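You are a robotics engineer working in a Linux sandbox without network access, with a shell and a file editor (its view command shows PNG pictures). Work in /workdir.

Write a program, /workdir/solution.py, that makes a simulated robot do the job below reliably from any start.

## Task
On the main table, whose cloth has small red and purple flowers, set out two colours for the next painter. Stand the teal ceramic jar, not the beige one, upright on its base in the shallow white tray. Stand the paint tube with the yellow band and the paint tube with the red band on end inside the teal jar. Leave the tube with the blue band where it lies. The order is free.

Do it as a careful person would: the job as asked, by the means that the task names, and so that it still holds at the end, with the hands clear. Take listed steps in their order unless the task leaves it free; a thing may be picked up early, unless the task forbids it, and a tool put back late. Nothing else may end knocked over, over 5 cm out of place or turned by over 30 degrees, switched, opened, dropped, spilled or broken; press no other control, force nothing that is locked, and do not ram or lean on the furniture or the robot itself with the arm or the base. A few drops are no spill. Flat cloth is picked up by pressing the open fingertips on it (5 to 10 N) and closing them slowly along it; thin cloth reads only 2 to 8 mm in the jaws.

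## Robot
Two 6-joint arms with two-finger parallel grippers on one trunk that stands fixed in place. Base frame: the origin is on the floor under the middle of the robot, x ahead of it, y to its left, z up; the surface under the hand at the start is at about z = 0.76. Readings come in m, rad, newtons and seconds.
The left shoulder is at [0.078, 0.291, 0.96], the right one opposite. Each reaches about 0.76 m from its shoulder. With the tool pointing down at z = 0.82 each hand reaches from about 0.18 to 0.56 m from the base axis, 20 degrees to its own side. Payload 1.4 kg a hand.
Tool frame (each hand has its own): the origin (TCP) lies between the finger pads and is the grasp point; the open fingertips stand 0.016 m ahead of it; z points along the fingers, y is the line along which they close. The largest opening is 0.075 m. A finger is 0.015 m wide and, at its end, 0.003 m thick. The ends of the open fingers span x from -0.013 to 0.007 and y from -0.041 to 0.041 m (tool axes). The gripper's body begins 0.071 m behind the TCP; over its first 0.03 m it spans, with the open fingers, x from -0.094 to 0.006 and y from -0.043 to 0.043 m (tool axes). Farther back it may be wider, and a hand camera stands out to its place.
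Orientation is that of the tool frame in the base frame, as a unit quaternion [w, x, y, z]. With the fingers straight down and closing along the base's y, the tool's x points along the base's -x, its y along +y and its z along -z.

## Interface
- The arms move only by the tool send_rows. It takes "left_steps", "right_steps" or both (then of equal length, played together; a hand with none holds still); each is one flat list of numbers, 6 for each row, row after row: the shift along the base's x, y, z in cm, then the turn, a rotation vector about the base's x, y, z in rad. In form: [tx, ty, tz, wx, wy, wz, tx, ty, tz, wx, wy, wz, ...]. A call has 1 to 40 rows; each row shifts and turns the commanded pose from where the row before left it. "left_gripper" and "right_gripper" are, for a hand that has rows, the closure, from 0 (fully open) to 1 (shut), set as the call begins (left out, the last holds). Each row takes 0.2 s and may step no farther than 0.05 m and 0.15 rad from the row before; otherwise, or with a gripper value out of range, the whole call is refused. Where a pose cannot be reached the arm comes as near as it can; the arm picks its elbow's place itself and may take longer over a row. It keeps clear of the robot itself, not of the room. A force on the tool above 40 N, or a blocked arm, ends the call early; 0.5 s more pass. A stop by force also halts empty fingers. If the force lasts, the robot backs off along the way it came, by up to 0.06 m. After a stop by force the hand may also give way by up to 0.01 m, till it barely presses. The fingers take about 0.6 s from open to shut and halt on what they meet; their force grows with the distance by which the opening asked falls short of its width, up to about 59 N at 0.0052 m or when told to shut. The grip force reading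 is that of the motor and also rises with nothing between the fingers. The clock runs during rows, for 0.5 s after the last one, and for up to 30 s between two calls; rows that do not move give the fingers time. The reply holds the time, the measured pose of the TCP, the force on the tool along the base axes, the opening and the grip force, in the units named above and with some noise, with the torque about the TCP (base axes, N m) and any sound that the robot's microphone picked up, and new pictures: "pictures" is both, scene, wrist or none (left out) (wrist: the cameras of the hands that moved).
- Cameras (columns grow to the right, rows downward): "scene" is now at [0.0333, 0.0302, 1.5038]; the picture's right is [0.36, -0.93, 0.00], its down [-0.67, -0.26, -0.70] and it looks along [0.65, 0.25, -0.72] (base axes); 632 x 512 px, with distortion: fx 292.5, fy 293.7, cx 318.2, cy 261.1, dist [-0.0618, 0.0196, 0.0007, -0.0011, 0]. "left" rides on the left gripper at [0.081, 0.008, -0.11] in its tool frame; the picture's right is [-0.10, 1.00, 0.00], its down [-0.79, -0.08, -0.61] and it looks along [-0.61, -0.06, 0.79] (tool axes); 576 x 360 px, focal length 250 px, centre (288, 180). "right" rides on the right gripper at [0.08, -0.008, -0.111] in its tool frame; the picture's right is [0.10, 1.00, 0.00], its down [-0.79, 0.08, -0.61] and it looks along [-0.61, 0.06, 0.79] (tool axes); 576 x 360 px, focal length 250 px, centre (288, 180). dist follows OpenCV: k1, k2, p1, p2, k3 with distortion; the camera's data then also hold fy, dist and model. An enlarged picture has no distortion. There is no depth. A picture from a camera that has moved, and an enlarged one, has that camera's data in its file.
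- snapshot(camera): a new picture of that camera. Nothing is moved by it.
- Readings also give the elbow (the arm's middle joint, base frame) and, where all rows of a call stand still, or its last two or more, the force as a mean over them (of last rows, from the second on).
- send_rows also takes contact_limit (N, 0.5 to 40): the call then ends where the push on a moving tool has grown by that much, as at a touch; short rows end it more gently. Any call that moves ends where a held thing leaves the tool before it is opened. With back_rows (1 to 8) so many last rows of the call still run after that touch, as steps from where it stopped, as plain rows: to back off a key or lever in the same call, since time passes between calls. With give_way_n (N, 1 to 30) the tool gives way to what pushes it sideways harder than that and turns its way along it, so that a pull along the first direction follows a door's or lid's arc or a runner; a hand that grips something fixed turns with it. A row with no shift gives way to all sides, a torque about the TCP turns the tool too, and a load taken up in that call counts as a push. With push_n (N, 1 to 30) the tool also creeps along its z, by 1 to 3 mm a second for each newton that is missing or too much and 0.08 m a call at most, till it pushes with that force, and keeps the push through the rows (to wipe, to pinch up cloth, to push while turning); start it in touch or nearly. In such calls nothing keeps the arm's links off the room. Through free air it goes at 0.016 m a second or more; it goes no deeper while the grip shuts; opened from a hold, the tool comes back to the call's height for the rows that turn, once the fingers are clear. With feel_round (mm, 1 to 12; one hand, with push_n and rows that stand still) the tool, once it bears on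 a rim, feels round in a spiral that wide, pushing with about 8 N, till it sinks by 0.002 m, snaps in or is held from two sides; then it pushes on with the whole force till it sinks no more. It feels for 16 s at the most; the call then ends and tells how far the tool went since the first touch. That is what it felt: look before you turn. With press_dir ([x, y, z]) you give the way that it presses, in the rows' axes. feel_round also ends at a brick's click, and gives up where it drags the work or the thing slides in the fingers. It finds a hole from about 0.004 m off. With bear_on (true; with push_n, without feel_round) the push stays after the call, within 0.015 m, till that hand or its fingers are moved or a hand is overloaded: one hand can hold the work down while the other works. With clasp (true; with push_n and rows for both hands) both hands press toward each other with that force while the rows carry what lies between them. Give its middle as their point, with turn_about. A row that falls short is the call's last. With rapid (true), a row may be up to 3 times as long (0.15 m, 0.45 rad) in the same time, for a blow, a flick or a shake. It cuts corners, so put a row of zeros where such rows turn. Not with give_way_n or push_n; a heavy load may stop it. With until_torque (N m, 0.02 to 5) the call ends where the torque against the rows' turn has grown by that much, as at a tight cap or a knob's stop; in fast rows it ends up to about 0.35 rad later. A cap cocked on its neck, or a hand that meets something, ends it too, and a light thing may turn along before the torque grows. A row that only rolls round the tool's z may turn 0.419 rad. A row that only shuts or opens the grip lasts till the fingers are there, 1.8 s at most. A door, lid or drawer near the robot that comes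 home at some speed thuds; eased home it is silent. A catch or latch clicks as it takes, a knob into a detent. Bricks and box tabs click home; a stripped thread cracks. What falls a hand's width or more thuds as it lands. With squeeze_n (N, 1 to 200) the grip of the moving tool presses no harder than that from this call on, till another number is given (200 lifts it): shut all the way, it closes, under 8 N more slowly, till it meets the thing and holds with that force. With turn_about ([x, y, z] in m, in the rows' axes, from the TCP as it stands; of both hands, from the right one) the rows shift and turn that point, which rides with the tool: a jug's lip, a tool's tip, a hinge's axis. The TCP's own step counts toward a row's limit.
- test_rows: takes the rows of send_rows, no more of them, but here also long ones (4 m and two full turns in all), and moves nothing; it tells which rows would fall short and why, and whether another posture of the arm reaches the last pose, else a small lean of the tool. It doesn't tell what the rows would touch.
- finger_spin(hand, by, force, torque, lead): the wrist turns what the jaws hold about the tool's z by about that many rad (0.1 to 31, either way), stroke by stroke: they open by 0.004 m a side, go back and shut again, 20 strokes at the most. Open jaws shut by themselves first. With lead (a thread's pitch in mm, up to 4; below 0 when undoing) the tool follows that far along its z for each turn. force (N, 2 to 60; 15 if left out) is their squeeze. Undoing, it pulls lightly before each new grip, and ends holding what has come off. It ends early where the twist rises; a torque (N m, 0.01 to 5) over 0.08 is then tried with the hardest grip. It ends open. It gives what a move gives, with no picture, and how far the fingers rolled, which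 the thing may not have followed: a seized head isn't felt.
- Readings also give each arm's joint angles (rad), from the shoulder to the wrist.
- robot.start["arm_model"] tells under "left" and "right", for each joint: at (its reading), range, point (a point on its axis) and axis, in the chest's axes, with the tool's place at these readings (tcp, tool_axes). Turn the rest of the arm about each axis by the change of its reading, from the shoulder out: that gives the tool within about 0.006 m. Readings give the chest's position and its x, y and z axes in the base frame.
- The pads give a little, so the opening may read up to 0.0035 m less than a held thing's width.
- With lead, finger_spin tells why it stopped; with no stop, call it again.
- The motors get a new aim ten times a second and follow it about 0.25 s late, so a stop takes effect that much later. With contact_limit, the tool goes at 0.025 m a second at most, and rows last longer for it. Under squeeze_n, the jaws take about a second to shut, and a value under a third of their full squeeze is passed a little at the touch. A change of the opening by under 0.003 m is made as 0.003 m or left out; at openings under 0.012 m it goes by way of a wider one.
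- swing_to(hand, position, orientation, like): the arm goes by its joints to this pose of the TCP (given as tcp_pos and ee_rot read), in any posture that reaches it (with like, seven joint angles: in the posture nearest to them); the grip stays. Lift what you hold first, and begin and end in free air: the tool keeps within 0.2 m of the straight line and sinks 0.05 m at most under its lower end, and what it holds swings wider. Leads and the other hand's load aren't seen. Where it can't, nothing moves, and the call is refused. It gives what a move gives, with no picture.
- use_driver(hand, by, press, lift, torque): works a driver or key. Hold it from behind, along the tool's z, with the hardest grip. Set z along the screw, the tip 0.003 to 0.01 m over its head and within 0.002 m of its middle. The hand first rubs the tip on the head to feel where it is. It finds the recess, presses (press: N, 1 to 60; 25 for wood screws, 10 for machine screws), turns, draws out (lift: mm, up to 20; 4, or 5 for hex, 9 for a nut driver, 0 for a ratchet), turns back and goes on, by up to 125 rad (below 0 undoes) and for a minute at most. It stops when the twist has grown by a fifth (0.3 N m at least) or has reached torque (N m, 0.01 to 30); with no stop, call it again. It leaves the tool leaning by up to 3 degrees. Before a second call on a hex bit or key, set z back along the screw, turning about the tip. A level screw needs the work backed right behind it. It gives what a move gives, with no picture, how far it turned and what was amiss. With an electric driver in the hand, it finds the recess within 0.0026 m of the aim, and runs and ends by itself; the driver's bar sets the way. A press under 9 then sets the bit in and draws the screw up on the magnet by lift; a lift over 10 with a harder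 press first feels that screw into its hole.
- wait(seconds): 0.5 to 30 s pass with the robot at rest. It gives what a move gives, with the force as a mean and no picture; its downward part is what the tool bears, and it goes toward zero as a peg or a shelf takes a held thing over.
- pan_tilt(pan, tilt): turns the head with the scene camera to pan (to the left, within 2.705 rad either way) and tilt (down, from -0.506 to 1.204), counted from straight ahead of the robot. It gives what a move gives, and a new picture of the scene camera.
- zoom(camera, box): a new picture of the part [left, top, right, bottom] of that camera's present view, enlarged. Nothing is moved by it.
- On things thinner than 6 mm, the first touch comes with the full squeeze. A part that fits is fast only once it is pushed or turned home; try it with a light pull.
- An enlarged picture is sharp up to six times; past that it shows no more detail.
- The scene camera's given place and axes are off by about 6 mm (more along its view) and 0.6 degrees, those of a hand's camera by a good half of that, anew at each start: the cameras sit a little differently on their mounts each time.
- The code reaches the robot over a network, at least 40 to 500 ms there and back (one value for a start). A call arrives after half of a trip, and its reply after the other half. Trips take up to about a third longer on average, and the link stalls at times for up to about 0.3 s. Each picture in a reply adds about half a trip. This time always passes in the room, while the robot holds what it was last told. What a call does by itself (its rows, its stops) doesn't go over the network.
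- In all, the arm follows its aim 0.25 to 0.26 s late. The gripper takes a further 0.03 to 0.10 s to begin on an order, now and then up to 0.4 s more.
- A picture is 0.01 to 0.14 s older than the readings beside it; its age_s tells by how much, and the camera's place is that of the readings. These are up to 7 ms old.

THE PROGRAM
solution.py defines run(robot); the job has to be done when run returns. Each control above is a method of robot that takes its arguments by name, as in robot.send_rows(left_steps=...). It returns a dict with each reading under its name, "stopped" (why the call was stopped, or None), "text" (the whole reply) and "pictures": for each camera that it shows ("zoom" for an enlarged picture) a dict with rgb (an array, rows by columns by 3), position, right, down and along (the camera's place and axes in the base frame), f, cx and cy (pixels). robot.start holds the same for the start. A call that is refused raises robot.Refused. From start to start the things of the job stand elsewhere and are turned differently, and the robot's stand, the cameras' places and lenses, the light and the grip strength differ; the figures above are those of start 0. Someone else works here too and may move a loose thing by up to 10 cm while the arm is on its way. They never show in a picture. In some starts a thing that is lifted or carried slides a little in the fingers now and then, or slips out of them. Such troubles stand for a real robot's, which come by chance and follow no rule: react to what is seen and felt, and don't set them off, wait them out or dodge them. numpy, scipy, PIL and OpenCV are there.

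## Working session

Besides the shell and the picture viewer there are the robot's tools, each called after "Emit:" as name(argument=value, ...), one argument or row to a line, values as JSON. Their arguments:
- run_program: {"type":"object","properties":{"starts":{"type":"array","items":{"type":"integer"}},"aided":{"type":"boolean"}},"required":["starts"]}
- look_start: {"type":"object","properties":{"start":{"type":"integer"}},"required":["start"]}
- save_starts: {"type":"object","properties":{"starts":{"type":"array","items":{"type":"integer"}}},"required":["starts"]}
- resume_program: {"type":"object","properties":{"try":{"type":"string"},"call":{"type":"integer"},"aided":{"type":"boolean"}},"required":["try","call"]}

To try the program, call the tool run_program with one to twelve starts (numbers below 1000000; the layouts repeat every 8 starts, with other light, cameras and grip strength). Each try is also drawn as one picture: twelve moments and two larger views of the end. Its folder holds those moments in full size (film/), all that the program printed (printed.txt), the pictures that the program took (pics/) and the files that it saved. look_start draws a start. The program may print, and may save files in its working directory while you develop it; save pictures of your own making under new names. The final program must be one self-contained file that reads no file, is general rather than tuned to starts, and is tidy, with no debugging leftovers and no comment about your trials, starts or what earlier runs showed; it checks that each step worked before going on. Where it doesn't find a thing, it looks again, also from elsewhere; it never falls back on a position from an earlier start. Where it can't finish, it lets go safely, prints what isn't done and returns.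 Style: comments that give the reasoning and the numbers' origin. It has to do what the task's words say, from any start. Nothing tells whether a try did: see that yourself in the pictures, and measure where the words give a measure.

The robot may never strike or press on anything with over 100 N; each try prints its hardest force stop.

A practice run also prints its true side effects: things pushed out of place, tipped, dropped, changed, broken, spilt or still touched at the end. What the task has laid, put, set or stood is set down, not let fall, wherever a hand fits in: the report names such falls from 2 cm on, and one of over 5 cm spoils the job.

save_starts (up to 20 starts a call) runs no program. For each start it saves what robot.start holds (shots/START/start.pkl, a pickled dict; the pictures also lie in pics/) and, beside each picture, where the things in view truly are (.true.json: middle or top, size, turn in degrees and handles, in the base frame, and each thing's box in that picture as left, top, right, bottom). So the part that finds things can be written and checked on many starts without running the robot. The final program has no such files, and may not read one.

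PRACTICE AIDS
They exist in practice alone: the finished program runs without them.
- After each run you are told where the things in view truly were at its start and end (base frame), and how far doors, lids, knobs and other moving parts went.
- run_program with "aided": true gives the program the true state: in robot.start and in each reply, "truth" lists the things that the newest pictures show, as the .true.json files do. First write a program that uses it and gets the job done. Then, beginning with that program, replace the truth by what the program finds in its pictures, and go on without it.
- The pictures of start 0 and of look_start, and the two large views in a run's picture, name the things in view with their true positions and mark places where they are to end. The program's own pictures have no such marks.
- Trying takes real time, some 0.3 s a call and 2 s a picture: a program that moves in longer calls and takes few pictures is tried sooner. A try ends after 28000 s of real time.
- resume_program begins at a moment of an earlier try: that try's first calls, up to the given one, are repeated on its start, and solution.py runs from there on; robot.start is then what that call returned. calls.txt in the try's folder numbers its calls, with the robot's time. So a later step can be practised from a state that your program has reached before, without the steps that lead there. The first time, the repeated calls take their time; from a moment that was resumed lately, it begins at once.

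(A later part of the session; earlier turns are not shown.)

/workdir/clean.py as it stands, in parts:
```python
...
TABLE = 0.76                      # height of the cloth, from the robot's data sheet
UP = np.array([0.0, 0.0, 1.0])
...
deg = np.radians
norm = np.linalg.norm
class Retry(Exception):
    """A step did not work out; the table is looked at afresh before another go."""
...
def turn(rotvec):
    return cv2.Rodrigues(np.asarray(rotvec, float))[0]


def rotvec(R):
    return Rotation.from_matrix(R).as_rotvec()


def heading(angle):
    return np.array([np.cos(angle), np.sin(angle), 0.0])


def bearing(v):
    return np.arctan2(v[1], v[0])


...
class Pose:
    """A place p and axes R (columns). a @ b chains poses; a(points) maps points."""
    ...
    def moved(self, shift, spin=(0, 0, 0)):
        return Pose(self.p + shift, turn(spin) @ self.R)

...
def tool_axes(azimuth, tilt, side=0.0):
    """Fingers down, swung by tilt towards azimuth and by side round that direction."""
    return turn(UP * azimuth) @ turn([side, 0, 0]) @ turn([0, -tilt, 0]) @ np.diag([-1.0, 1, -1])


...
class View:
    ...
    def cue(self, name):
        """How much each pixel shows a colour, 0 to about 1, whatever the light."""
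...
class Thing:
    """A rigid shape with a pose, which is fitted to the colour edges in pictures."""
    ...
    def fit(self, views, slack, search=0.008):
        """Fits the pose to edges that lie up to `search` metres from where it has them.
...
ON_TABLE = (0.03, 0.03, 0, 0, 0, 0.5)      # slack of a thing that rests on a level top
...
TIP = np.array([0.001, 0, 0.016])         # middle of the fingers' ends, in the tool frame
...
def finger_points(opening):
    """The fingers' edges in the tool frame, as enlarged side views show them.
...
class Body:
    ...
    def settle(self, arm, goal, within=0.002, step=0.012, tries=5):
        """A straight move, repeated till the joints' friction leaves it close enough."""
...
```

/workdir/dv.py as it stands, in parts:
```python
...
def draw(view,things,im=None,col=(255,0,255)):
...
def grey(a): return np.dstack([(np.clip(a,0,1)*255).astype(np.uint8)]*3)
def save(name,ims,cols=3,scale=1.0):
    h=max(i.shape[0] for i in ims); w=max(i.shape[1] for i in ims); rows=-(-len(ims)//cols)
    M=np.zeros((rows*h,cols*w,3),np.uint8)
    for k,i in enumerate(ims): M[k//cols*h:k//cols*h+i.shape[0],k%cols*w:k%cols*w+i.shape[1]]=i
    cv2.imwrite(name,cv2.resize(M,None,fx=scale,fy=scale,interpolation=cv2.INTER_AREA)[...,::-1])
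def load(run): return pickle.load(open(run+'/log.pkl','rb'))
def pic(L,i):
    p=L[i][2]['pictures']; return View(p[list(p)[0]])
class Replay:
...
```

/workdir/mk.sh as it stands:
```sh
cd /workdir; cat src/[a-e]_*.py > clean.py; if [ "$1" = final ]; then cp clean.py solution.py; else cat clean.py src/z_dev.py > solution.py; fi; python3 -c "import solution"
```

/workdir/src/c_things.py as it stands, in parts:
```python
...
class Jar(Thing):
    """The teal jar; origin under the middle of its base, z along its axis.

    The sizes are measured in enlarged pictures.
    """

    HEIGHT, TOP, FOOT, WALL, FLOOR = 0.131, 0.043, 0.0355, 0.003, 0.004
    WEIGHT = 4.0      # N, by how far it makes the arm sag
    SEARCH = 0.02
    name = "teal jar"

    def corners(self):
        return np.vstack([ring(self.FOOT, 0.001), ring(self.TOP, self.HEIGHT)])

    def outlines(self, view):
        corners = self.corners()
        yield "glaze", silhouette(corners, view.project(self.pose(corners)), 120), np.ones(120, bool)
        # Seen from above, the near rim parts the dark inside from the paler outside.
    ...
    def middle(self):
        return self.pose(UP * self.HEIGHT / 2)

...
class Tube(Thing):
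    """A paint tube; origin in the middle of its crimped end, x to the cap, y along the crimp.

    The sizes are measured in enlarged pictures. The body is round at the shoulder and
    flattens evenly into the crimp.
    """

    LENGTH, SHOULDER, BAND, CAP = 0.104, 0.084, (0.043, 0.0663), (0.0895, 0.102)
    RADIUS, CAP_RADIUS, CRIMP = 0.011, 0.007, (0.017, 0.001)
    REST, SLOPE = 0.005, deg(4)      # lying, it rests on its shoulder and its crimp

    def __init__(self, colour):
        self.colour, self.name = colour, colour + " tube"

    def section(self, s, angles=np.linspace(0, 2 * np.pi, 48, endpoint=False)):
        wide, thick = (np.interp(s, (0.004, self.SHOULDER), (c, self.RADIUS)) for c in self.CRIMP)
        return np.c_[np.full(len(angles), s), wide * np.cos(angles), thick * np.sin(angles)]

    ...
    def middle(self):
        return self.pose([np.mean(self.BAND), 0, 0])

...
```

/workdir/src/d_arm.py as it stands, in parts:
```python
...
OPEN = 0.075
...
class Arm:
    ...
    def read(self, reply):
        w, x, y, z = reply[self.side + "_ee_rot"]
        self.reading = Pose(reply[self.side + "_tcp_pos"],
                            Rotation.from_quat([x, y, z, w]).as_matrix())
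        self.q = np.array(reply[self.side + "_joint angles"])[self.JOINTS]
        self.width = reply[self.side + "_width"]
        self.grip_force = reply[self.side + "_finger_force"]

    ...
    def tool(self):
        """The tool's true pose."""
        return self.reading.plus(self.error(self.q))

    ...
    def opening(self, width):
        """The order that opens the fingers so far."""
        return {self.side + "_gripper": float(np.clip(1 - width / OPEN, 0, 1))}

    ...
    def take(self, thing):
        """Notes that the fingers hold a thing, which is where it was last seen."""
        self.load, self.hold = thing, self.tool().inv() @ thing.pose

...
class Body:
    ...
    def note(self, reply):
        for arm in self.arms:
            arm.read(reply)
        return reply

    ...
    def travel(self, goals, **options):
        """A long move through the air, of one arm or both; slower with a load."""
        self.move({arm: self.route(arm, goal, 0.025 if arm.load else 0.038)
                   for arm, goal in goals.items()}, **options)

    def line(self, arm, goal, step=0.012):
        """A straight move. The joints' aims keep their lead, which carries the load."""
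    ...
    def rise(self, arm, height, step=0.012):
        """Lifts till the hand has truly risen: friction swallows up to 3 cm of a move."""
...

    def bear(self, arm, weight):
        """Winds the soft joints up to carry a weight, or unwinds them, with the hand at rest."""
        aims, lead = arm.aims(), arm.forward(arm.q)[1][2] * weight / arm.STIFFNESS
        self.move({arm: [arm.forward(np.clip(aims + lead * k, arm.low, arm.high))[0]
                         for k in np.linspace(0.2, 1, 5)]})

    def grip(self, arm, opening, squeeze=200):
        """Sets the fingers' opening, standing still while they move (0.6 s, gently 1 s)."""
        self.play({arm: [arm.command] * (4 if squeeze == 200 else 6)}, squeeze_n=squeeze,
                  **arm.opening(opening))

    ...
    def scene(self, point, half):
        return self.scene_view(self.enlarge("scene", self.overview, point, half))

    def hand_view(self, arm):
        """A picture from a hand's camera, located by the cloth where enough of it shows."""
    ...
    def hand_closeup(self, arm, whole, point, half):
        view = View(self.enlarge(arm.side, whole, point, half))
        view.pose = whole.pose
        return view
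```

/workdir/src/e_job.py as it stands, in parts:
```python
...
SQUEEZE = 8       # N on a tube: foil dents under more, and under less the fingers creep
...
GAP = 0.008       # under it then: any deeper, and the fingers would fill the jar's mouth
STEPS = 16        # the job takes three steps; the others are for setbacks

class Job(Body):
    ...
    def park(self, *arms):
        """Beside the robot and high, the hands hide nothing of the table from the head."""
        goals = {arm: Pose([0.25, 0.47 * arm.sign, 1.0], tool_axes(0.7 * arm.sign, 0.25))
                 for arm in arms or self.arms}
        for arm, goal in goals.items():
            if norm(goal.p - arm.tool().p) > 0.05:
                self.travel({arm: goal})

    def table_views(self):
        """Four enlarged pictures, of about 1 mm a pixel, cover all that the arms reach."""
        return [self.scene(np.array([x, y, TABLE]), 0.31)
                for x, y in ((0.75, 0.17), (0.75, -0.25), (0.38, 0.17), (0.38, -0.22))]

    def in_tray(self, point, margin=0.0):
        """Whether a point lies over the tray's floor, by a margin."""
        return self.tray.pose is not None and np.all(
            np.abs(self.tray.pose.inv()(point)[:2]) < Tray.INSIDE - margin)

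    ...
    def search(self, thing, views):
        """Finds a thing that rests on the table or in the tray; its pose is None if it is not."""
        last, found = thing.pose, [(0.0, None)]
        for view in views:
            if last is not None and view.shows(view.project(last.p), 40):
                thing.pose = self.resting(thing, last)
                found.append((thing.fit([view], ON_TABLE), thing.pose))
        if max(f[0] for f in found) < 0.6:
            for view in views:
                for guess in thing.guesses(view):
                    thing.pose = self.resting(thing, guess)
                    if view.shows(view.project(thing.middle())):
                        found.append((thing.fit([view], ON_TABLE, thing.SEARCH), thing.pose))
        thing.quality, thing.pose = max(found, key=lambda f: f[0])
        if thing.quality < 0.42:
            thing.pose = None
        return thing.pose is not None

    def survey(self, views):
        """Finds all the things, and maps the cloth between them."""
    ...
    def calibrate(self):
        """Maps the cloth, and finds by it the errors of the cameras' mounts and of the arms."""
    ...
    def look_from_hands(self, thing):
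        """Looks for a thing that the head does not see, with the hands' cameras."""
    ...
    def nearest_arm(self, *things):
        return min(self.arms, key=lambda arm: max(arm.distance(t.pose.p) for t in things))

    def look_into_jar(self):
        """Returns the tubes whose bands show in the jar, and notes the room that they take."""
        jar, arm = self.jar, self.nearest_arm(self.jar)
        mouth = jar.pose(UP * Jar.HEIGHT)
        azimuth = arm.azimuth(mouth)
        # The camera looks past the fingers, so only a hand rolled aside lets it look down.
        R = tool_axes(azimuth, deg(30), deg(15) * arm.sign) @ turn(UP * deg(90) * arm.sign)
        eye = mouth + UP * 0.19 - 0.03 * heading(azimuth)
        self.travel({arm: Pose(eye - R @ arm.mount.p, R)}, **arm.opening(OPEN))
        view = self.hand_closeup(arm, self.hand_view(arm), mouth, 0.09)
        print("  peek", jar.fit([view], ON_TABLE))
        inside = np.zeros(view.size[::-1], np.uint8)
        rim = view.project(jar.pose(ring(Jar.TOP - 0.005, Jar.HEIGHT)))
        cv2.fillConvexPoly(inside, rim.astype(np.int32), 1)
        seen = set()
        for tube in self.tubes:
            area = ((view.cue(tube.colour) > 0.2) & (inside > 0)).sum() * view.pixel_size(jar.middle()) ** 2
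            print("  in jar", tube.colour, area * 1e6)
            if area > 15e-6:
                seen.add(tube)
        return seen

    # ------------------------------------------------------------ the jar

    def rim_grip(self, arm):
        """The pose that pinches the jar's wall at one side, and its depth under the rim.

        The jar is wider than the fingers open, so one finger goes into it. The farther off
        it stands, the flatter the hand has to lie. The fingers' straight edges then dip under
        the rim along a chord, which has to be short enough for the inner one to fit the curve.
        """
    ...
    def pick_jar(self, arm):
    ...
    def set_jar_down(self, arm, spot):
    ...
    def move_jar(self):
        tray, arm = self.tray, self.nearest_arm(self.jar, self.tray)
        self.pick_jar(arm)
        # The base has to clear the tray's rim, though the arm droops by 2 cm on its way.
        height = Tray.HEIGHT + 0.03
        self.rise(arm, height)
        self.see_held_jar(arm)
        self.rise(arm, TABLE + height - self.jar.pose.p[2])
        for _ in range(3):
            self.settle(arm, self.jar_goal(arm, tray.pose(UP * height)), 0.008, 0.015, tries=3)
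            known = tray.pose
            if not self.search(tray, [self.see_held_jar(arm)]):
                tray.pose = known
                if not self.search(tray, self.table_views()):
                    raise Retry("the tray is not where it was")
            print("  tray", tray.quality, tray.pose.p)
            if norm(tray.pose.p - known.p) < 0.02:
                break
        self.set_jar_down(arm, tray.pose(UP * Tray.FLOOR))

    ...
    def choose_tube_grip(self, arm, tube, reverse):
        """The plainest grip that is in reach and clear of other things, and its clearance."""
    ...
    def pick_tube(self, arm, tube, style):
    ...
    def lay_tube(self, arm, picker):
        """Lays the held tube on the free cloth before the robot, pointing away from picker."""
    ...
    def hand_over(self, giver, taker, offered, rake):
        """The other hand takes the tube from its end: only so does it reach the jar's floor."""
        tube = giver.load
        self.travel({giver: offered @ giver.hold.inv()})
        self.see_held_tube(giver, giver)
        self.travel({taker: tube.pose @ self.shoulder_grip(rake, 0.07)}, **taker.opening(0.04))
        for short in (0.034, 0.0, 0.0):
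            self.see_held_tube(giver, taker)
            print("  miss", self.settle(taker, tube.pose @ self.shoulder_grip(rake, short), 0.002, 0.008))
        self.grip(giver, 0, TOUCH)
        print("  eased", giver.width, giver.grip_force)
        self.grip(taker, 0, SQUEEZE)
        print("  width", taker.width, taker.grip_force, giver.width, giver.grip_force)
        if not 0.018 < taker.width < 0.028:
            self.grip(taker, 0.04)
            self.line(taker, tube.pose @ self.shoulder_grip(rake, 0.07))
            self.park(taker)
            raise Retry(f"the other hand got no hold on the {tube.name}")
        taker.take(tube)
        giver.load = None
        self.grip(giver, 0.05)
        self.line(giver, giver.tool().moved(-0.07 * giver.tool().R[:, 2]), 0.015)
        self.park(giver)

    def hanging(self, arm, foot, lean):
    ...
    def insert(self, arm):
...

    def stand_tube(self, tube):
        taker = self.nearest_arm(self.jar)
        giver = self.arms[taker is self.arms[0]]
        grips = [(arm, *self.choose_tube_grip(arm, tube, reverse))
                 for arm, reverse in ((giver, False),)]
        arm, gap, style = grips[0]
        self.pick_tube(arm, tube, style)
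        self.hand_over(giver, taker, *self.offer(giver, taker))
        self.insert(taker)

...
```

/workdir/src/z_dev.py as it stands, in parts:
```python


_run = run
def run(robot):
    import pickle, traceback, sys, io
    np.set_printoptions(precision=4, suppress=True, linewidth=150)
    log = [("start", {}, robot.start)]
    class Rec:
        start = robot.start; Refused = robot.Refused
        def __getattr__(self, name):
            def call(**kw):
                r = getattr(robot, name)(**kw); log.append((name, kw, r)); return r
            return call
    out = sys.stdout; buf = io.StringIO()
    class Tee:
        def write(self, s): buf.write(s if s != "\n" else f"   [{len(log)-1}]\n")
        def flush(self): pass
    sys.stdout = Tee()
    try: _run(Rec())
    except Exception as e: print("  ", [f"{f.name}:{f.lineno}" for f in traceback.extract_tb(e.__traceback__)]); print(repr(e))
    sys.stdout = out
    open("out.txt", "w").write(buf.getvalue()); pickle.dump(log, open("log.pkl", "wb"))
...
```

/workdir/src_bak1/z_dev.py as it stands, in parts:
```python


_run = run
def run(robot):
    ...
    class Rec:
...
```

```bash
cd /workdir && python3 - <<'EOF'
s=open('src/e_job.py').read()
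a=s.index('    def look_into_jar(self):'); b=s.index('    # ------------------------------------------------------------ the jar')
s=s[:a]+'''    def count_tubes(self):
        """Looks down into the jar and counts the caps; the bands are hidden from there."""
        jar, arm = self.jar, self.nearest_arm(self.jar)
        mouth = jar.pose(UP * Jar.HEIGHT)
        azimuth = arm.azimuth(mouth)
        # The camera looks past the fingers, so only a hand rolled aside lets it look down.
        R = tool_axes(azimuth, deg(30), deg(15) * arm.sign) @ turn(UP * deg(90) * arm.sign)
        eye = mouth + UP * 0.19 - 0.03 * heading(azimuth)
        self.travel({arm: Pose(eye - R @ arm.mount.p, R)}, **arm.opening(OPEN))
        view = self.hand_closeup(arm, self.hand_view(arm), mouth, 0.09)
        self.park(arm)
        print("  peek", jar.pose.p.tolist(), view.pose.p.tolist(), rotvec(view.pose.R).tolist())
        return len(self.inside)

'''+s[b:]

s=s.replace('''        self.pick_jar(arm)
        # The base has''','''        self.pick_jar(arm)
        self.jar_home = self.jar.pose.p
        # The base has''')

a=s.index('        if not 0.018 < taker.width < 0.028:'); b=s.index('        taker.take(tube)')
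s=s[:a]+'''        if not 0.018 < taker.width < 0.028:
            raise Retry(f"the other hand got no hold on the {tube.name}")
'''+s[b:]
s=s.replace('''        self.grip(giver, 0.05)
        self.line(giver, giver.tool().moved(-0.07 * giver.tool().R[:, 2]), 0.015)
        self.park(giver)
''','''        self.grip(giver, 0.05)
        self.back_off(giver)
        self.park(giver)
''')
a=s.index('    def stand_tube(self, tube):')
s=s[:a]+'''    def fetch_tube(self, tube):
        """Picks a tube up as the handover needs it; failing that, in any way that is open."""
        taker = self.nearest_arm(self.jar)
        best = (0.0, None, None)
        for arm, reverse in itertools.product((self.other(taker), taker), (False, True)):
            gap, style = self.choose_tube_grip(arm, tube, reverse)
            best = max(best, (gap, style, arm), key=lambda b: b[0])
            if gap > 0.004:
                break
        _, style, arm = best
        if style is None:
            raise Retry(f"no hand can get at the {tube.name}")
        self.pick_tube(arm, tube, style)
        return arm

    def stand_tube(self, holder):
        """Brings the held tube into the jar, or else lays it where it can be gripped better."""
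        taker = self.nearest_arm(self.jar)
        giver = self.other(taker)
        by_its_end = holder.hold.R[2, 0] < -0.7
        if not by_its_end:
            offer = holder is giver and self.offer(giver, taker)
            if not offer:
                return self.lay_tube(holder, giver)
            self.hand_over(giver, taker, *offer)
            holder = taker
        self.insert(holder)

    # ------------------------------------------------------------ the whole

    def step(self):
        """Looks at the table and does the next thing. True if there is nothing left to do."""
        self.park()
        self.survey(self.table_views())
        for thing in (self.tray, self.jar):
            if thing.pose is None and not self.look_from_hands(thing):
                raise Retry(f"the {thing.name} is not to be seen")
        holder = next((arm for arm in self.arms if arm.load), None)
        if holder:
            return self.stand_tube(holder)
        if not self.in_tray(self.jar.pose.p, Jar.FOOT):
            return self.move_jar()
        self.inside = {tube for tube in self.inside if tube.pose is None}
        gone = [tube for tube in self.tubes if tube.pose is None]
        if gone and self.count_tubes() >= len(gone):
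            self.inside = set(gone)
        left = [tube for tube in self.tubes if tube not in self.inside]
        for tube in sorted(left, key=lambda t: t.pose is None):
            if tube.pose is None and not self.look_from_hands(tube):
                raise Retry(f"the {tube.name} is not to be seen")
            return self.stand_tube(self.fetch_tube(tube))
        return True

    def recover(self):
        """After a setback: notes what has been lost, sets the jar down, and frees the hands."""
        self.note(self.robot.wait(seconds=1.0))
        for arm in self.arms:
            print("  recover", arm.side, arm.load and arm.load.name, arm.width, arm.tool().p)
            if arm.load and arm.width < arm.load.THINNEST:
                arm.load.pose = arm.load = None
        for arm in self.arms:
            if arm.load is self.jar:
                self.set_jar_down(arm, self.jar_home)
            elif not arm.load and arm.width < 0.03:
                self.grip(arm, 0.035)
        for arm in sorted(self.arms, key=lambda arm: arm.load is not None):
            if not arm.load and norm(arm.tool().p - self.other(arm).tool().p) < 0.12:
                self.back_off(arm)
                self.park(arm)
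            elif arm.tool().p[2] < TABLE + Jar.HEIGHT + 0.04:
                self.rise(arm, 0.07)
            if arm.load:
                self.grip(arm, 0, SQUEEZE)

    def work(self):
        self.calibrate()
        failed = False
        for _ in range(STEPS):
            try:
                if failed:
                    self.recover()
                failed = False
                if self.step():
                    print("Done: the teal jar stands in the tray, with both tubes in it.")
                    self.scene(self.jar.middle(), 0.1)
                    return
            except (Retry, self.robot.Refused) as trouble:
                print("Setback:", trouble)
                failed = True
        print("Not done")


def run(robot):
    Job(robot).work()
'''
s=s.replace('''    def count_tubes(self):''','''    def other(self, arm):
        return self.arms[arm is self.arms[0]]

    def count_tubes(self):''')
s=s.replace("STEPS = 16 ","STEPS = 7  ")
open('src/e_job.py','w').write(s)

s=open('src/d_arm.py').read()
s=s.replace('''    def bear(self, arm, weight):''','''    def back_off(self, arm):
        """Draws the open fingers straight back from what lies between them."""
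        self.line(arm, arm.tool().moved(-0.07 * arm.tool().R[:, 2]), 0.015)

    def bear(self, arm, weight):''')
open('src/d_arm.py','w').write(s)
s=open('src/c_things.py').read()
s=s.replace('''    SEARCH = 0.02
''','''    SEARCH, THINNEST = 0.02, 0.002
''')
s=s.replace('''    REST, SLOPE = 0.005, deg(4) ''','''    THINNEST = 0.011
    REST, SLOPE = 0.005, deg(4) ''')
s=s.replace('''    pose = None
    quality''','''    THINNEST = 0.0    # fingers that close further than this have lost it
    pose = None
    quality''')
open('src/c_things.py','w').write(s)
EOF
bash mk.sh
```

```text
(no output)
```

Emit:
run_program(
  starts=[0,2,3,4,5,6],
)

```text
start 0: the program ran to its end; ended at 216 s after 85 calls; force stops 0; side effects: none; picture: runs/041_start0/film.png
truly, at the start (base frame, m): brush jar middle [0.78, 0.16, 0.825], turned 90.0 degrees; white paint tray top [0.58, 0.16, 0.763], turned 90.0 degrees; lemon yellow paint tube middle [0.518, -0.05, 0.771], turned -174.0 degrees; brush jar top [0.78, 0.16, 0.764], turned 90.0 degrees; cadmium red paint tube middle [0.518, -0.1, 0.771], turned 178.0 degrees; ultramarine paint tube middle [0.518, -0.149, 0.771], turned 170.0 degrees; paint tray middle [0.58, 0.16, 0.772], turned 90.0 degrees; drawing pencil middle [0.52, -0.34, 0.764], turned 110.0 degrees
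truly, at the end (base frame, m): brush jar middle [0.78, 0.16, 0.825], turned 90.0 degrees; white paint tray top [0.58, 0.16, 0.763], turned 90.0 degrees; lemon yellow paint tube middle [0.518, -0.05, 0.771], turned -174.0 degrees; cadmium red paint tube middle [0.518, -0.1, 0.771], turned 178.0 degrees; brush jar middle [0.926, 0.135, 0.825], turned 90.0 degrees; paint tray middle [0.58, 0.16, 0.772], turned 90.0 degrees; silk flower sprig middle [0.72, -0.05, 0.78], turned 100.0 degrees; smudged mount middle [1.0, -0.06, 0.761], turned 93.0 degrees; drawing pencil middle [0.52, -0.34, 0.764], turned 110.0 degrees; paper sign middle [0.54, -0.64, 0.76], its own corners [[0.658, -0.501, 0.76], [0.449, -0.483, 0.76], [0.423, -0.779, 0.76], [0.632, -0.797, 0.76]], 100% lying open; ultramarine paint tube middle [0.518, -0.149, 0.771], turned 170.0 degrees
Setback: the jar is not where it was   [25]
Setback: the jar is not where it was   [35]
Setback: the jar is not where it was   [45]
Setback: the jar is not where it was   [55]
Setback: the jar is not where it was   [65]
Setback: the jar is not where it was   [75]
Setback: the jar is not where it was   [85]
Not done   [85]

start 2: the program ran to its end; ended at 322 s after 220 calls; force stops 0; side effects: none; picture: runs/041_start2/film.png
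truly, at the start (base frame, m): brush jar middle [0.78, 0.16, 0.825], turned 90.0 degrees; white paint tray top [0.58, 0.16, 0.763], turned 90.0 degrees; lemon yellow paint tube middle [0.518, -0.05, 0.771], turned -174.0 degrees; cadmium red paint tube middle [0.518, -0.1, 0.771], turned 178.0 degrees; ultramarine paint tube middle [0.518, -0.15, 0.771], turned 170.0 degrees; paint tray middle [0.58, 0.16, 0.772], turned 90.0 degrees; drawing pencil middle [0.52, -0.34, 0.764], turned 110.0 degrees
truly, at the end (base frame, m): brush jar middle [0.592, 0.155, 0.829], turned 75.0 degrees; white paint tray top [0.58, 0.16, 0.763], turned 90.0 degrees; lemon yellow paint tube middle [0.612, 0.156, 0.818], turned -14.0 degrees; cadmium red paint tube middle [0.595, 0.154, 0.82], turned 167.0 degrees; drawing pencil middle [0.52, -0.34, 0.764], turned 110.0 degrees; paper sign middle [0.54, -0.64, 0.76], its own corners [[0.658, -0.501, 0.76], [0.448, -0.483, 0.76], [0.422, -0.779, 0.76], [0.632, -0.797, 0.76]], 100% lying open
Done: the teal jar stands in the tray, with both tubes in it.   [219]

start 3: the program ran to its end; ended at 394 s after 238 calls; force stops 0; side effects: table tube broken; picture: runs/041_start3/film.png
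truly, at the start (base frame, m): brush jar middle [0.78, 0.16, 0.825], turned 90.0 degrees; white paint tray top [0.58, 0.16, 0.763], turned 90.0 degrees; lemon yellow paint tube middle [0.518, -0.05, 0.771], turned -174.0 degrees; cadmium red paint tube middle [0.518, -0.1, 0.771], turned 178.0 degrees; ultramarine paint tube middle [0.518, -0.149, 0.771], turned 170.0 degrees; paint tray middle [0.58, 0.16, 0.772], turned 90.0 degrees; drawing pencil middle [0.52, -0.34, 0.764], turned 110.0 degrees
truly, at the end (base frame, m): brush jar middle [0.592, 0.157, 0.829], turned 84.0 degrees; white paint tray top [0.58, 0.16, 0.763], turned 90.0 degrees; lemon yellow paint tube middle [0.609, 0.149, 0.817], turned -17.0 degrees; cadmium red paint tube middle [0.592, 0.152, 0.82], turned -7.0 degrees; drawing pencil middle [0.52, -0.34, 0.764], turned 110.0 degrees; paper sign middle [0.54, -0.64, 0.76], its own corners [[0.658, -0.501, 0.76], [0.449, -0.483, 0.76], [0.423, -0.779, 0.76], [0.632, -0.797, 0.76]], 100% lying open
Setback: a move ended early (stopped in row 30 (right hand): the held thing left the tool; the commanded pose is now the measured one)   [70]
Setback: a move ended early (stopped in row 6 (right hand): the held thing left the tool; the commanded pose is now the measured one)   [91]
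Done: the teal jar stands in the tray, with both tubes in it.   [237]

start 4: the program ran to its end; ended at 459 s after 233 calls; force stops 0; side effects: table tube broken; picture: runs/041_start4/film.png
truly, at the start (base frame, m): brush jar middle [0.78, 0.16, 0.825], turned 90.0 degrees; white paint tray top [0.58, 0.16, 0.763], turned 90.0 degrees; lemon yellow paint tube middle [0.518, -0.05, 0.771], turned -174.0 degrees; brush jar top [0.78, 0.16, 0.764], turned 90.0 degrees; cadmium red paint tube middle [0.518, -0.1, 0.771], turned 178.0 degrees; ultramarine paint tube middle [0.518, -0.149, 0.771], turned 170.0 degrees; paint tray middle [0.58, 0.16, 0.772], turned 90.0 degrees; drawing pencil middle [0.52, -0.34, 0.764], turned 110.0 degrees
truly, at the end (base frame, m): brush jar middle [0.586, 0.159, 0.829], turned 88.0 degrees; white paint tray top [0.58, 0.16, 0.763], turned 90.0 degrees; lemon yellow paint tube middle [0.605, 0.152, 0.818], turned 4.0 degrees; cadmium red paint tube middle [0.589, 0.161, 0.82], turned -12.0 degrees; drawing pencil middle [0.52, -0.34, 0.764], turned 110.0 degrees; paper sign middle [0.54, -0.64, 0.76], its own corners [[0.658, -0.501, 0.76], [0.449, -0.483, 0.76], [0.423, -0.779, 0.76], [0.632, -0.797, 0.76]], 100% lying open
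Setback: the jar is not where it was   [25]
Setback: the jar is not where it was   [37]
Done: the teal jar stands in the tray, with both tubes in it.   [232]

start 5: the program ran to its end; ended at 272 s after 196 calls; force stops 0; side effects: none; picture: runs/041_start5/film.png
truly, at the start (base frame, m): brush jar middle [0.78, 0.21, 0.825], turned 90.0 degrees; white paint tray top [0.58, 0.21, 0.763], turned 90.0 degrees; lemon yellow paint tube middle [0.518, 0.0, 0.771], turned -174.0 degrees; brush jar top [0.78, 0.21, 0.764], turned 90.0 degrees; cadmium red paint tube middle [0.518, -0.05, 0.771], turned 178.0 degrees; ultramarine paint tube middle [0.518, -0.099, 0.771], turned 170.0 degrees; paint tray middle [0.58, 0.21, 0.772], turned 90.0 degrees; drawing pencil middle [0.52, -0.29, 0.764], turned 110.0 degrees
truly, at the end (base frame, m): brush jar middle [0.578, 0.211, 0.829], turned 74.0 degrees; lemon yellow paint tube middle [0.596, 0.203, 0.817], turned -7.0 degrees; cadmium red paint tube middle [0.578, 0.207, 0.819], turned -6.0 degrees; paper sign middle [0.54, -0.59, 0.76], its own corners [[0.658, -0.451, 0.76], [0.449, -0.433, 0.76], [0.423, -0.729, 0.76], [0.632, -0.747, 0.76]], 100% lying open; drawing pencil middle [0.52, -0.29, 0.764], turned 110.0 degrees
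Done: the teal jar stands in the tray, with both tubes in it.   [195]

start 6: the program ran to its end; ended at 287 s after 205 calls; force stops 0; side effects: table tube broken; picture: runs/041_start6/film.png
truly, at the start (base frame, m): brush jar middle [0.78, 0.16, 0.825], turned 90.0 degrees; white paint tray top [0.58, 0.16, 0.763], turned 90.0 degrees; lemon yellow paint tube middle [0.518, -0.05, 0.771], turned -174.0 degrees; brush jar top [0.78, 0.16, 0.764], turned 90.0 degrees; cadmium red paint tube middle [0.518, -0.1, 0.771], turned 178.0 degrees; ultramarine paint tube middle [0.518, -0.149, 0.771], turned 170.0 degrees; paint tray middle [0.58, 0.16, 0.772], turned 90.0 degrees; drawing pencil middle [0.52, -0.34, 0.764], turned 110.0 degrees; silk flower sprig middle [0.72, -0.05, 0.78], turned 100.0 degrees
truly, at the end (base frame, m): brush jar middle [0.584, 0.16, 0.829], turned 73.0 degrees; white paint tray top [0.58, 0.16, 0.763], turned 90.0 degrees; lemon yellow paint tube middle [0.602, 0.152, 0.817], turned -16.0 degrees; cadmium red paint tube middle [0.587, 0.157, 0.82], turned -12.0 degrees; drawing pencil middle [0.52, -0.34, 0.764], turned 110.0 degrees; paper sign middle [0.54, -0.64, 0.76], its own corners [[0.658, -0.501, 0.76], [0.449, -0.483, 0.76], [0.423, -0.779, 0.76], [0.632, -0.797, 0.76]], 100% lying open
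Done: the teal jar stands in the tray, with both tubes in it.   [204]
```

```bash
cd /workdir; for s in 2 3 4 5 6; do echo == $s; grep -E "width|eased|Setback|recover" runs/041_start$s/out.txt | cut -c1-120; done; head -24 runs/041_start0/out.txt | cut -c1-200
```

```text
== 2
  width 0.0069 54.7   [40]
  width 0.0267 9.7   [74]
  eased 0.0265 3.7   [106]
  width 0.0221 8.4 0.0263 2.9   [107]
  width 0.0269 8.8   [152]
  eased 0.0265 3.1   [182]
  width 0.022 7.6 0.0263 1.3   [183]
== 3
  width 0.0077 59.2   [36]
  width 0.0265 8.6   [67]
Setback: a move ended early (stopped in row 30 (right hand): the held thing left the tool; the commanded pose is now the
  recover left None 0.0299 [0.253  0.4694 0.9989]   [71]
  recover right yellow tube 0.0 [ 0.3882 -0.0165  0.8886]   [71]
  width 0.0265 8.6   [90]
Setback: a move ended early (stopped in row 6 (right hand): the held thing left the tool; the commanded pose is now the 
  recover left None 0.0349 [0.2531 0.4693 0.9989]   [92]
  recover right yellow tube 0.0 [0.4026 0.0549 0.8309]   [92]
  width 0.0263 7.9   [110]
  eased 0.0263 7.5   [135]
  width 0.0218 5.0 0.0257 3.7   [136]
  width 0.0265 10.0   [181]
  eased 0.0248 4.8   [202]
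  width 0.0205 10.4 0.0243 1.7   [203]
== 4
Setback: the jar is not where it was   [25]
  recover left None 0.0451 [0.7929 0.1987 0.9404]   [26]
  recover right None 0.0749 [ 0.2524 -0.4718  0.9996]   [26]
Setback: the jar is not where it was   [37]
  recover left None 0.0451 [0.7852 0.2001 0.9155]   [38]
  recover right None 0.0749 [ 0.2512 -0.4716  0.9993]   [38]
  width 0.0063 52.2   [61]
  width 0.0266 9.0   [96]
  eased 0.0259 3.9   [121]
  width 0.0185 8.5 0.0227 2.1   [122]
  width 0.0266 9.0   [173]
  eased 0.0262 3.8   [199]
  width 0.022 5.0 0.0262 3.2   [200]
== 5
  width 0.0085 51.0   [33]
  width 0.0266 9.2   [66]
  eased 0.0266 3.8   [88]
  width 0.0222 5.4 0.0266 2.8   [89]
  width 0.027 7.9   [139]
  eased 0.0263 3.7   [162]
  width 0.0218 5.3 0.0259 3.5   [163]
== 6
  width 0.0084 57.8   [31]
  width 0.0266 9.4   [66]
  eased 0.026 4.9   [90]
  width 0.0182 4.9 0.0213 4.0   [91]
  width 0.0269 8.7   [142]
  eased 0.0255 5.3   [168]
  width 0.0218 5.0 0.0255 4.9   [169]
  route left 0 [0.1 0.1 0.1]   [0]
  route right 0 [0.1 0.1 0.1]   [1]
  survey tea [775. 161. 826.] -8 0.80; whi [577. 161. 772.] 90 0.98; yel [511. -49. 769.] -174 0.99; red [511. -97. 769.] 178 0.99; blu [ 512. -146.  769.] 170 0.96;   [7]
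  route left 0 [0.1 0.1 0.1]   [7]
  route right 0 [0.1 0.1 0.1]   [7]
  route left 0 [0.1 0.1 0.1]   [11]
  route right 0 [0.1 0.1 0.1]   [11]
  mount left [-3.4 -1.9 -3.3]   [15]
  mount right [-2.9 -2.   5.6]   [15]
  survey tea [775. 161. 826.] -3 0.80; whi [577. 161. 772.] 90 0.98; yel [511. -49. 769.] -174 0.99; red [511. -97. 769.] 178 0.99; blu [ 512. -146.  769.] 170 0.96;   [15]
  scene [-0.01  0.  ] 1.0 4   [15]
  route left 0 [0.1 0.1 0.1]   [15]
  route right 0 [0.1 0.1 0.1]   [16]
  survey tea [775. 161. 826.] -8 0.77; whi [577. 161. 772.] 90 0.95; yel [511. -49. 769.] -174 0.97; red [511. -97. 769.] 178 0.99; blu [ 512. -146.  769.] 170 0.96;   [21]
  tilt 67.0 0.0152   [21]
  route left 0 [0.1   0.072 0.072]   [21]
  jar seen 0.96 [ 5.6 -6.1 10.6] False 1.506   [23]
  tilt 64.0 0.0181   [23]
  jar seen 0.37 [-4.3  3.4 -1.8] False 0.497   [25]
Setback: the jar is not where it was   [25]
  recover left None 0.0451 [0.7862 0.1963 0.9328]   [26]
  recover right None 0.0751 [ 0.252  -0.4713  0.9986]   [26]
  route left 0 [0.024 0.024 0.1  ]   [26]
  survey tea [775. 161. 826.] -7 0.80; whi [577. 161. 772.] 90 0.94; yel [511. -49. 769.] -174 0.99; red [511. -97. 769.] 178 0.99; blu [ 512. -146.  769.] 170 0.96;   [31]
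```

```bash
cd /workdir && cat > exp1.py <<'EOF'

class Exp(Job):
    def work(self):
        self.calibrate()
        arm = self.arms[1]
        for k, s in enumerate((0.008, 0.008, 0.004, 0.014, 0.008, 0.002)):
            self.park()
            self.survey(self.table_views())
            tube = self.tubes[k % 2]
            def grip():
                R = tool_axes(bearing(-tube.pose.R[:, 0]), deg(24))
                drop = -((finger_points(0.046) - [0, 0, TIP[2]]) @ R[2]).min()
                bite = (0.0045 - drop) / -R[2, 2]
                return Pose(tube.pose([s, 0, 0]) - R @ [0, 0, TIP[2] - bite], R)
            self.travel({arm: grip().moved(UP * 0.07)}, **arm.opening(0.048))
            for height in (0.026, 0.0, 0.0):
                before, whole = tube.middle(), self.hand_view(arm)
                quality = tube.fit([self.hand_closeup(arm, whole, before, 0.07)], ON_TABLE)
                miss = self.settle(arm, grip().moved(UP * height), 0.002, step=0.008)
            self.grip(arm, 0, SQUEEZE)
            g = arm.tool()
            def tell(w):
                r = self.robot.snapshot(camera="right")
                t = [t for t in r["truth"] if tube.colour in t["name"]]
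                print(w, arm.width, arm.grip_force, [(x.get("centre"), x.get("tilt")) for x in t])
            tell(f"s {s} miss {miss:.4f}")
            self.line(arm, g.moved([-0.03, 0, 0.06]), 0.01); tell("6")
            self.line(arm, g.moved([-0.05, 0, 0.12]), 0.01); self.note(self.robot.wait(seconds=2)); tell("12")
            self.line(arm, g.moved([-0.05, 0, 0.10]), 0.01)
            self.line(arm, g.moved([-0.02, 0, 0.05]), 0.01)
            self.settle(arm, g.moved([0, 0, 0.002]), 0.003, 0.008)
            self.grip(arm, 0.046)
            self.rise(arm, 0.06)

def run(robot):
    Exp(robot).work()
EOF
cat clean.py exp1.py src/z_dev.py > solution.py; sed -i 's/\[-700:\]/[-2500:]/' solution.py
```

```text
(no output)
```

Emit:
run_program(
  starts=[2],
  aided=true,
)

```text
start 2: the program ran to its end; ended at 62 s after 39 calls; force stops 0; side effects: none; picture: runs/042_start2/film.png
truly, at the start (base frame, m): brush jar middle [0.78, 0.16, 0.825], turned 90.0 degrees; white paint tray top [0.58, 0.16, 0.763], turned 90.0 degrees; lemon yellow paint tube middle [0.518, -0.05, 0.771], turned -174.0 degrees; cadmium red paint tube middle [0.518, -0.1, 0.771], turned 178.0 degrees; ultramarine paint tube middle [0.518, -0.15, 0.771], turned 170.0 degrees; paint tray middle [0.58, 0.16, 0.772], turned 90.0 degrees; drawing pencil middle [0.52, -0.34, 0.764], turned 110.0 degrees
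truly, at the end (base frame, m): brush jar middle [0.78, 0.16, 0.825], turned 90.0 degrees; white paint tray top [0.58, 0.16, 0.763], turned 90.0 degrees; lemon yellow paint tube middle [0.515, -0.045, 0.771], turned 169.0 degrees; brush jar top [0.78, 0.16, 0.764], turned 90.0 degrees; cadmium red paint tube middle [0.518, -0.1, 0.771], turned 178.0 degrees; ultramarine paint tube middle [0.518, -0.15, 0.771], turned 170.0 degrees; silk flower sprig middle [0.72, -0.05, 0.78], turned 100.0 degrees; paint tray middle [0.58, 0.16, 0.772], turned 90.0 degrees; drawing pencil middle [0.52, -0.34, 0.764], turned 110.0 degrees; red ink pad middle [0.74, -0.28, 0.767], turned 90.0 degrees; price card middle [0.68, -0.44, 0.76], turned 90.0 degrees
s 0.008 miss 0.0008 0.0321 9.8 [([0.525, -0.048, 0.772], 0)]   [36]
6 0.0321 9.8 [([0.498, -0.049, 0.795], 35)]   [38]
Retry('a move ended early (stopped in row 6 (right hand): the held thing left the tool; the commanded pose is now the measured one)')   [39]
```

```bash
cd /workdir && python3 - <<'EOF'
from dv import *
L=load('runs/042_start2')
ims=[pic(L,i).rgb for i in (33,34,36,38) if L[i][2].get('pictures')]
save('m.png',ims,2,1.0)
for i in range(30,40): print(i,L[i][0],L[i][2].get('right_tcp_pos'),L[i][2].get('right_width'),L[i][2].get('right_finger_force'))
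print(L[39][2]['text'])
print([t for t in L[38][2]['truth'] if 'yellow' in t['name']])
EOF
```

```text
30 send_rows [0.5526, -0.0464, 0.7819] 0.048 0.0
31 snapshot None None None
32 zoom None None None
33 send_rows [0.5518, -0.0472, 0.7779] 0.048 0.1
34 send_rows [0.5537, -0.0456, 0.7791] 0.048 0.0
35 send_rows [0.5535, -0.0449, 0.7773] 0.0321 9.8
36 snapshot None None None
37 send_rows [0.5221, -0.0468, 0.8252] 0.0321 9.8
38 snapshot None None None
39 send_rows [0.511, -0.0452, 0.8716] 0.0123 0.1
t: 61.4
left_tcp_pos: [0.2495, 0.4681, 1.0]
left_ee_rot: [0.088, -0.347, 0.933, 0.034]
left_force: [0.1, -0.3, -0.4]
left_torque: [0.01, 0.01, -0.03]
left_width: 0.075
left_finger_force: 0.0
left_joint angles: [-0.724, -0.075, 0.0, 1.803, 1.225, 1.571, -0.012]
left_elbow: [0.06, 0.2999, 1.223]
right_tcp_pos: [0.511, -0.0452, 0.8716]
right_ee_rot: [0.194, -0.087, 0.977, 0.022]
right_force: [6.2, 3.5, 1.0]
right_torque: [-0.03, 0.04, 0.0]
right_width: 0.0123
right_finger_force: 0.1
right_joint angles: [0.527, 0.845, 0.0, 1.063, 0.859, 1.693, 0.326]
right_elbow: [0.2481, -0.191, 1.1349]
right joints allow a turn about the tool's z of: [1.745, -2.443]
chest position: [-0.0001, -0.0001, 0.9601]
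chest axes: [[1.0, 0.0, 0.0], [0.0, 1.0, 0.0], [0.0, 0.0, 1.0]]
head pan, tilt: [0.002, 0.901]
stopped in row 6 (right hand): the held thing left the tool; the commanded pose is now the measured one
[{'name': 'lemon yellow paint tube', 'centre': [0.498, -0.049, 0.795], 'size': [0.104, 0.035, 0.023], 'yaw': -172.0, 'tilt': 35, 'foot_top_z': [0.756, 0.834]}]
```

View /workdir/m.png

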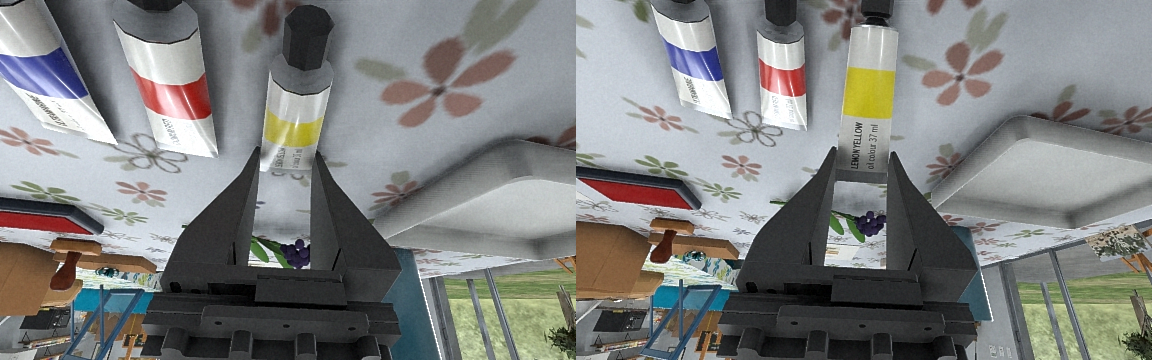

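```bash
cd /workdir && cat > t31.py <<'EOF'
from dv import *
import sys,io,contextlib
def grab(run, limit):
    L=load(run); J=Job(Replay(L)); out=[]
    o=Thing.fit
    def fit(self,views,slack,search=0.008):
        before=self.pose
        q=o(self,views,slack,search)
        if isinstance(self,Jar) and views[0].size==(576,360): out.append((J.robot.i,views[0],before,self.pose,q,slack,search))
        if len(out)>=limit: raise StopIteration
        return q
    Thing.fit=fit
    try:
        with contextlib.redirect_stdout(io.StringIO()): J.work()
    except StopIteration: pass
    Thing.fit=o
    return out
if __name__=="__main__":
    ims=[]
    for run,n in (('runs/041_start0',2),('runs/041_start4',4)):
        for i,v,b,a,q,_,_ in grab(run,n):
            j=Jar(); j.pose=b; im=draw(v,[j],col=(255,255,0)); j.pose=a; im=draw(v,[j],im)
            print(run,i,round(q,2))
            if q<0.6: ims+= [im,grey(v.cue('glaze'))]
    save('m.png',ims,2,1.0)
EOF
python3 t31.py
```

```text
runs/041_start0 23 0.96
runs/041_start0 25 0.37
runs/041_start4 23 0.94
runs/041_start4 25 0.31
runs/041_start4 33 0.91
runs/041_start4 35 0.93
```

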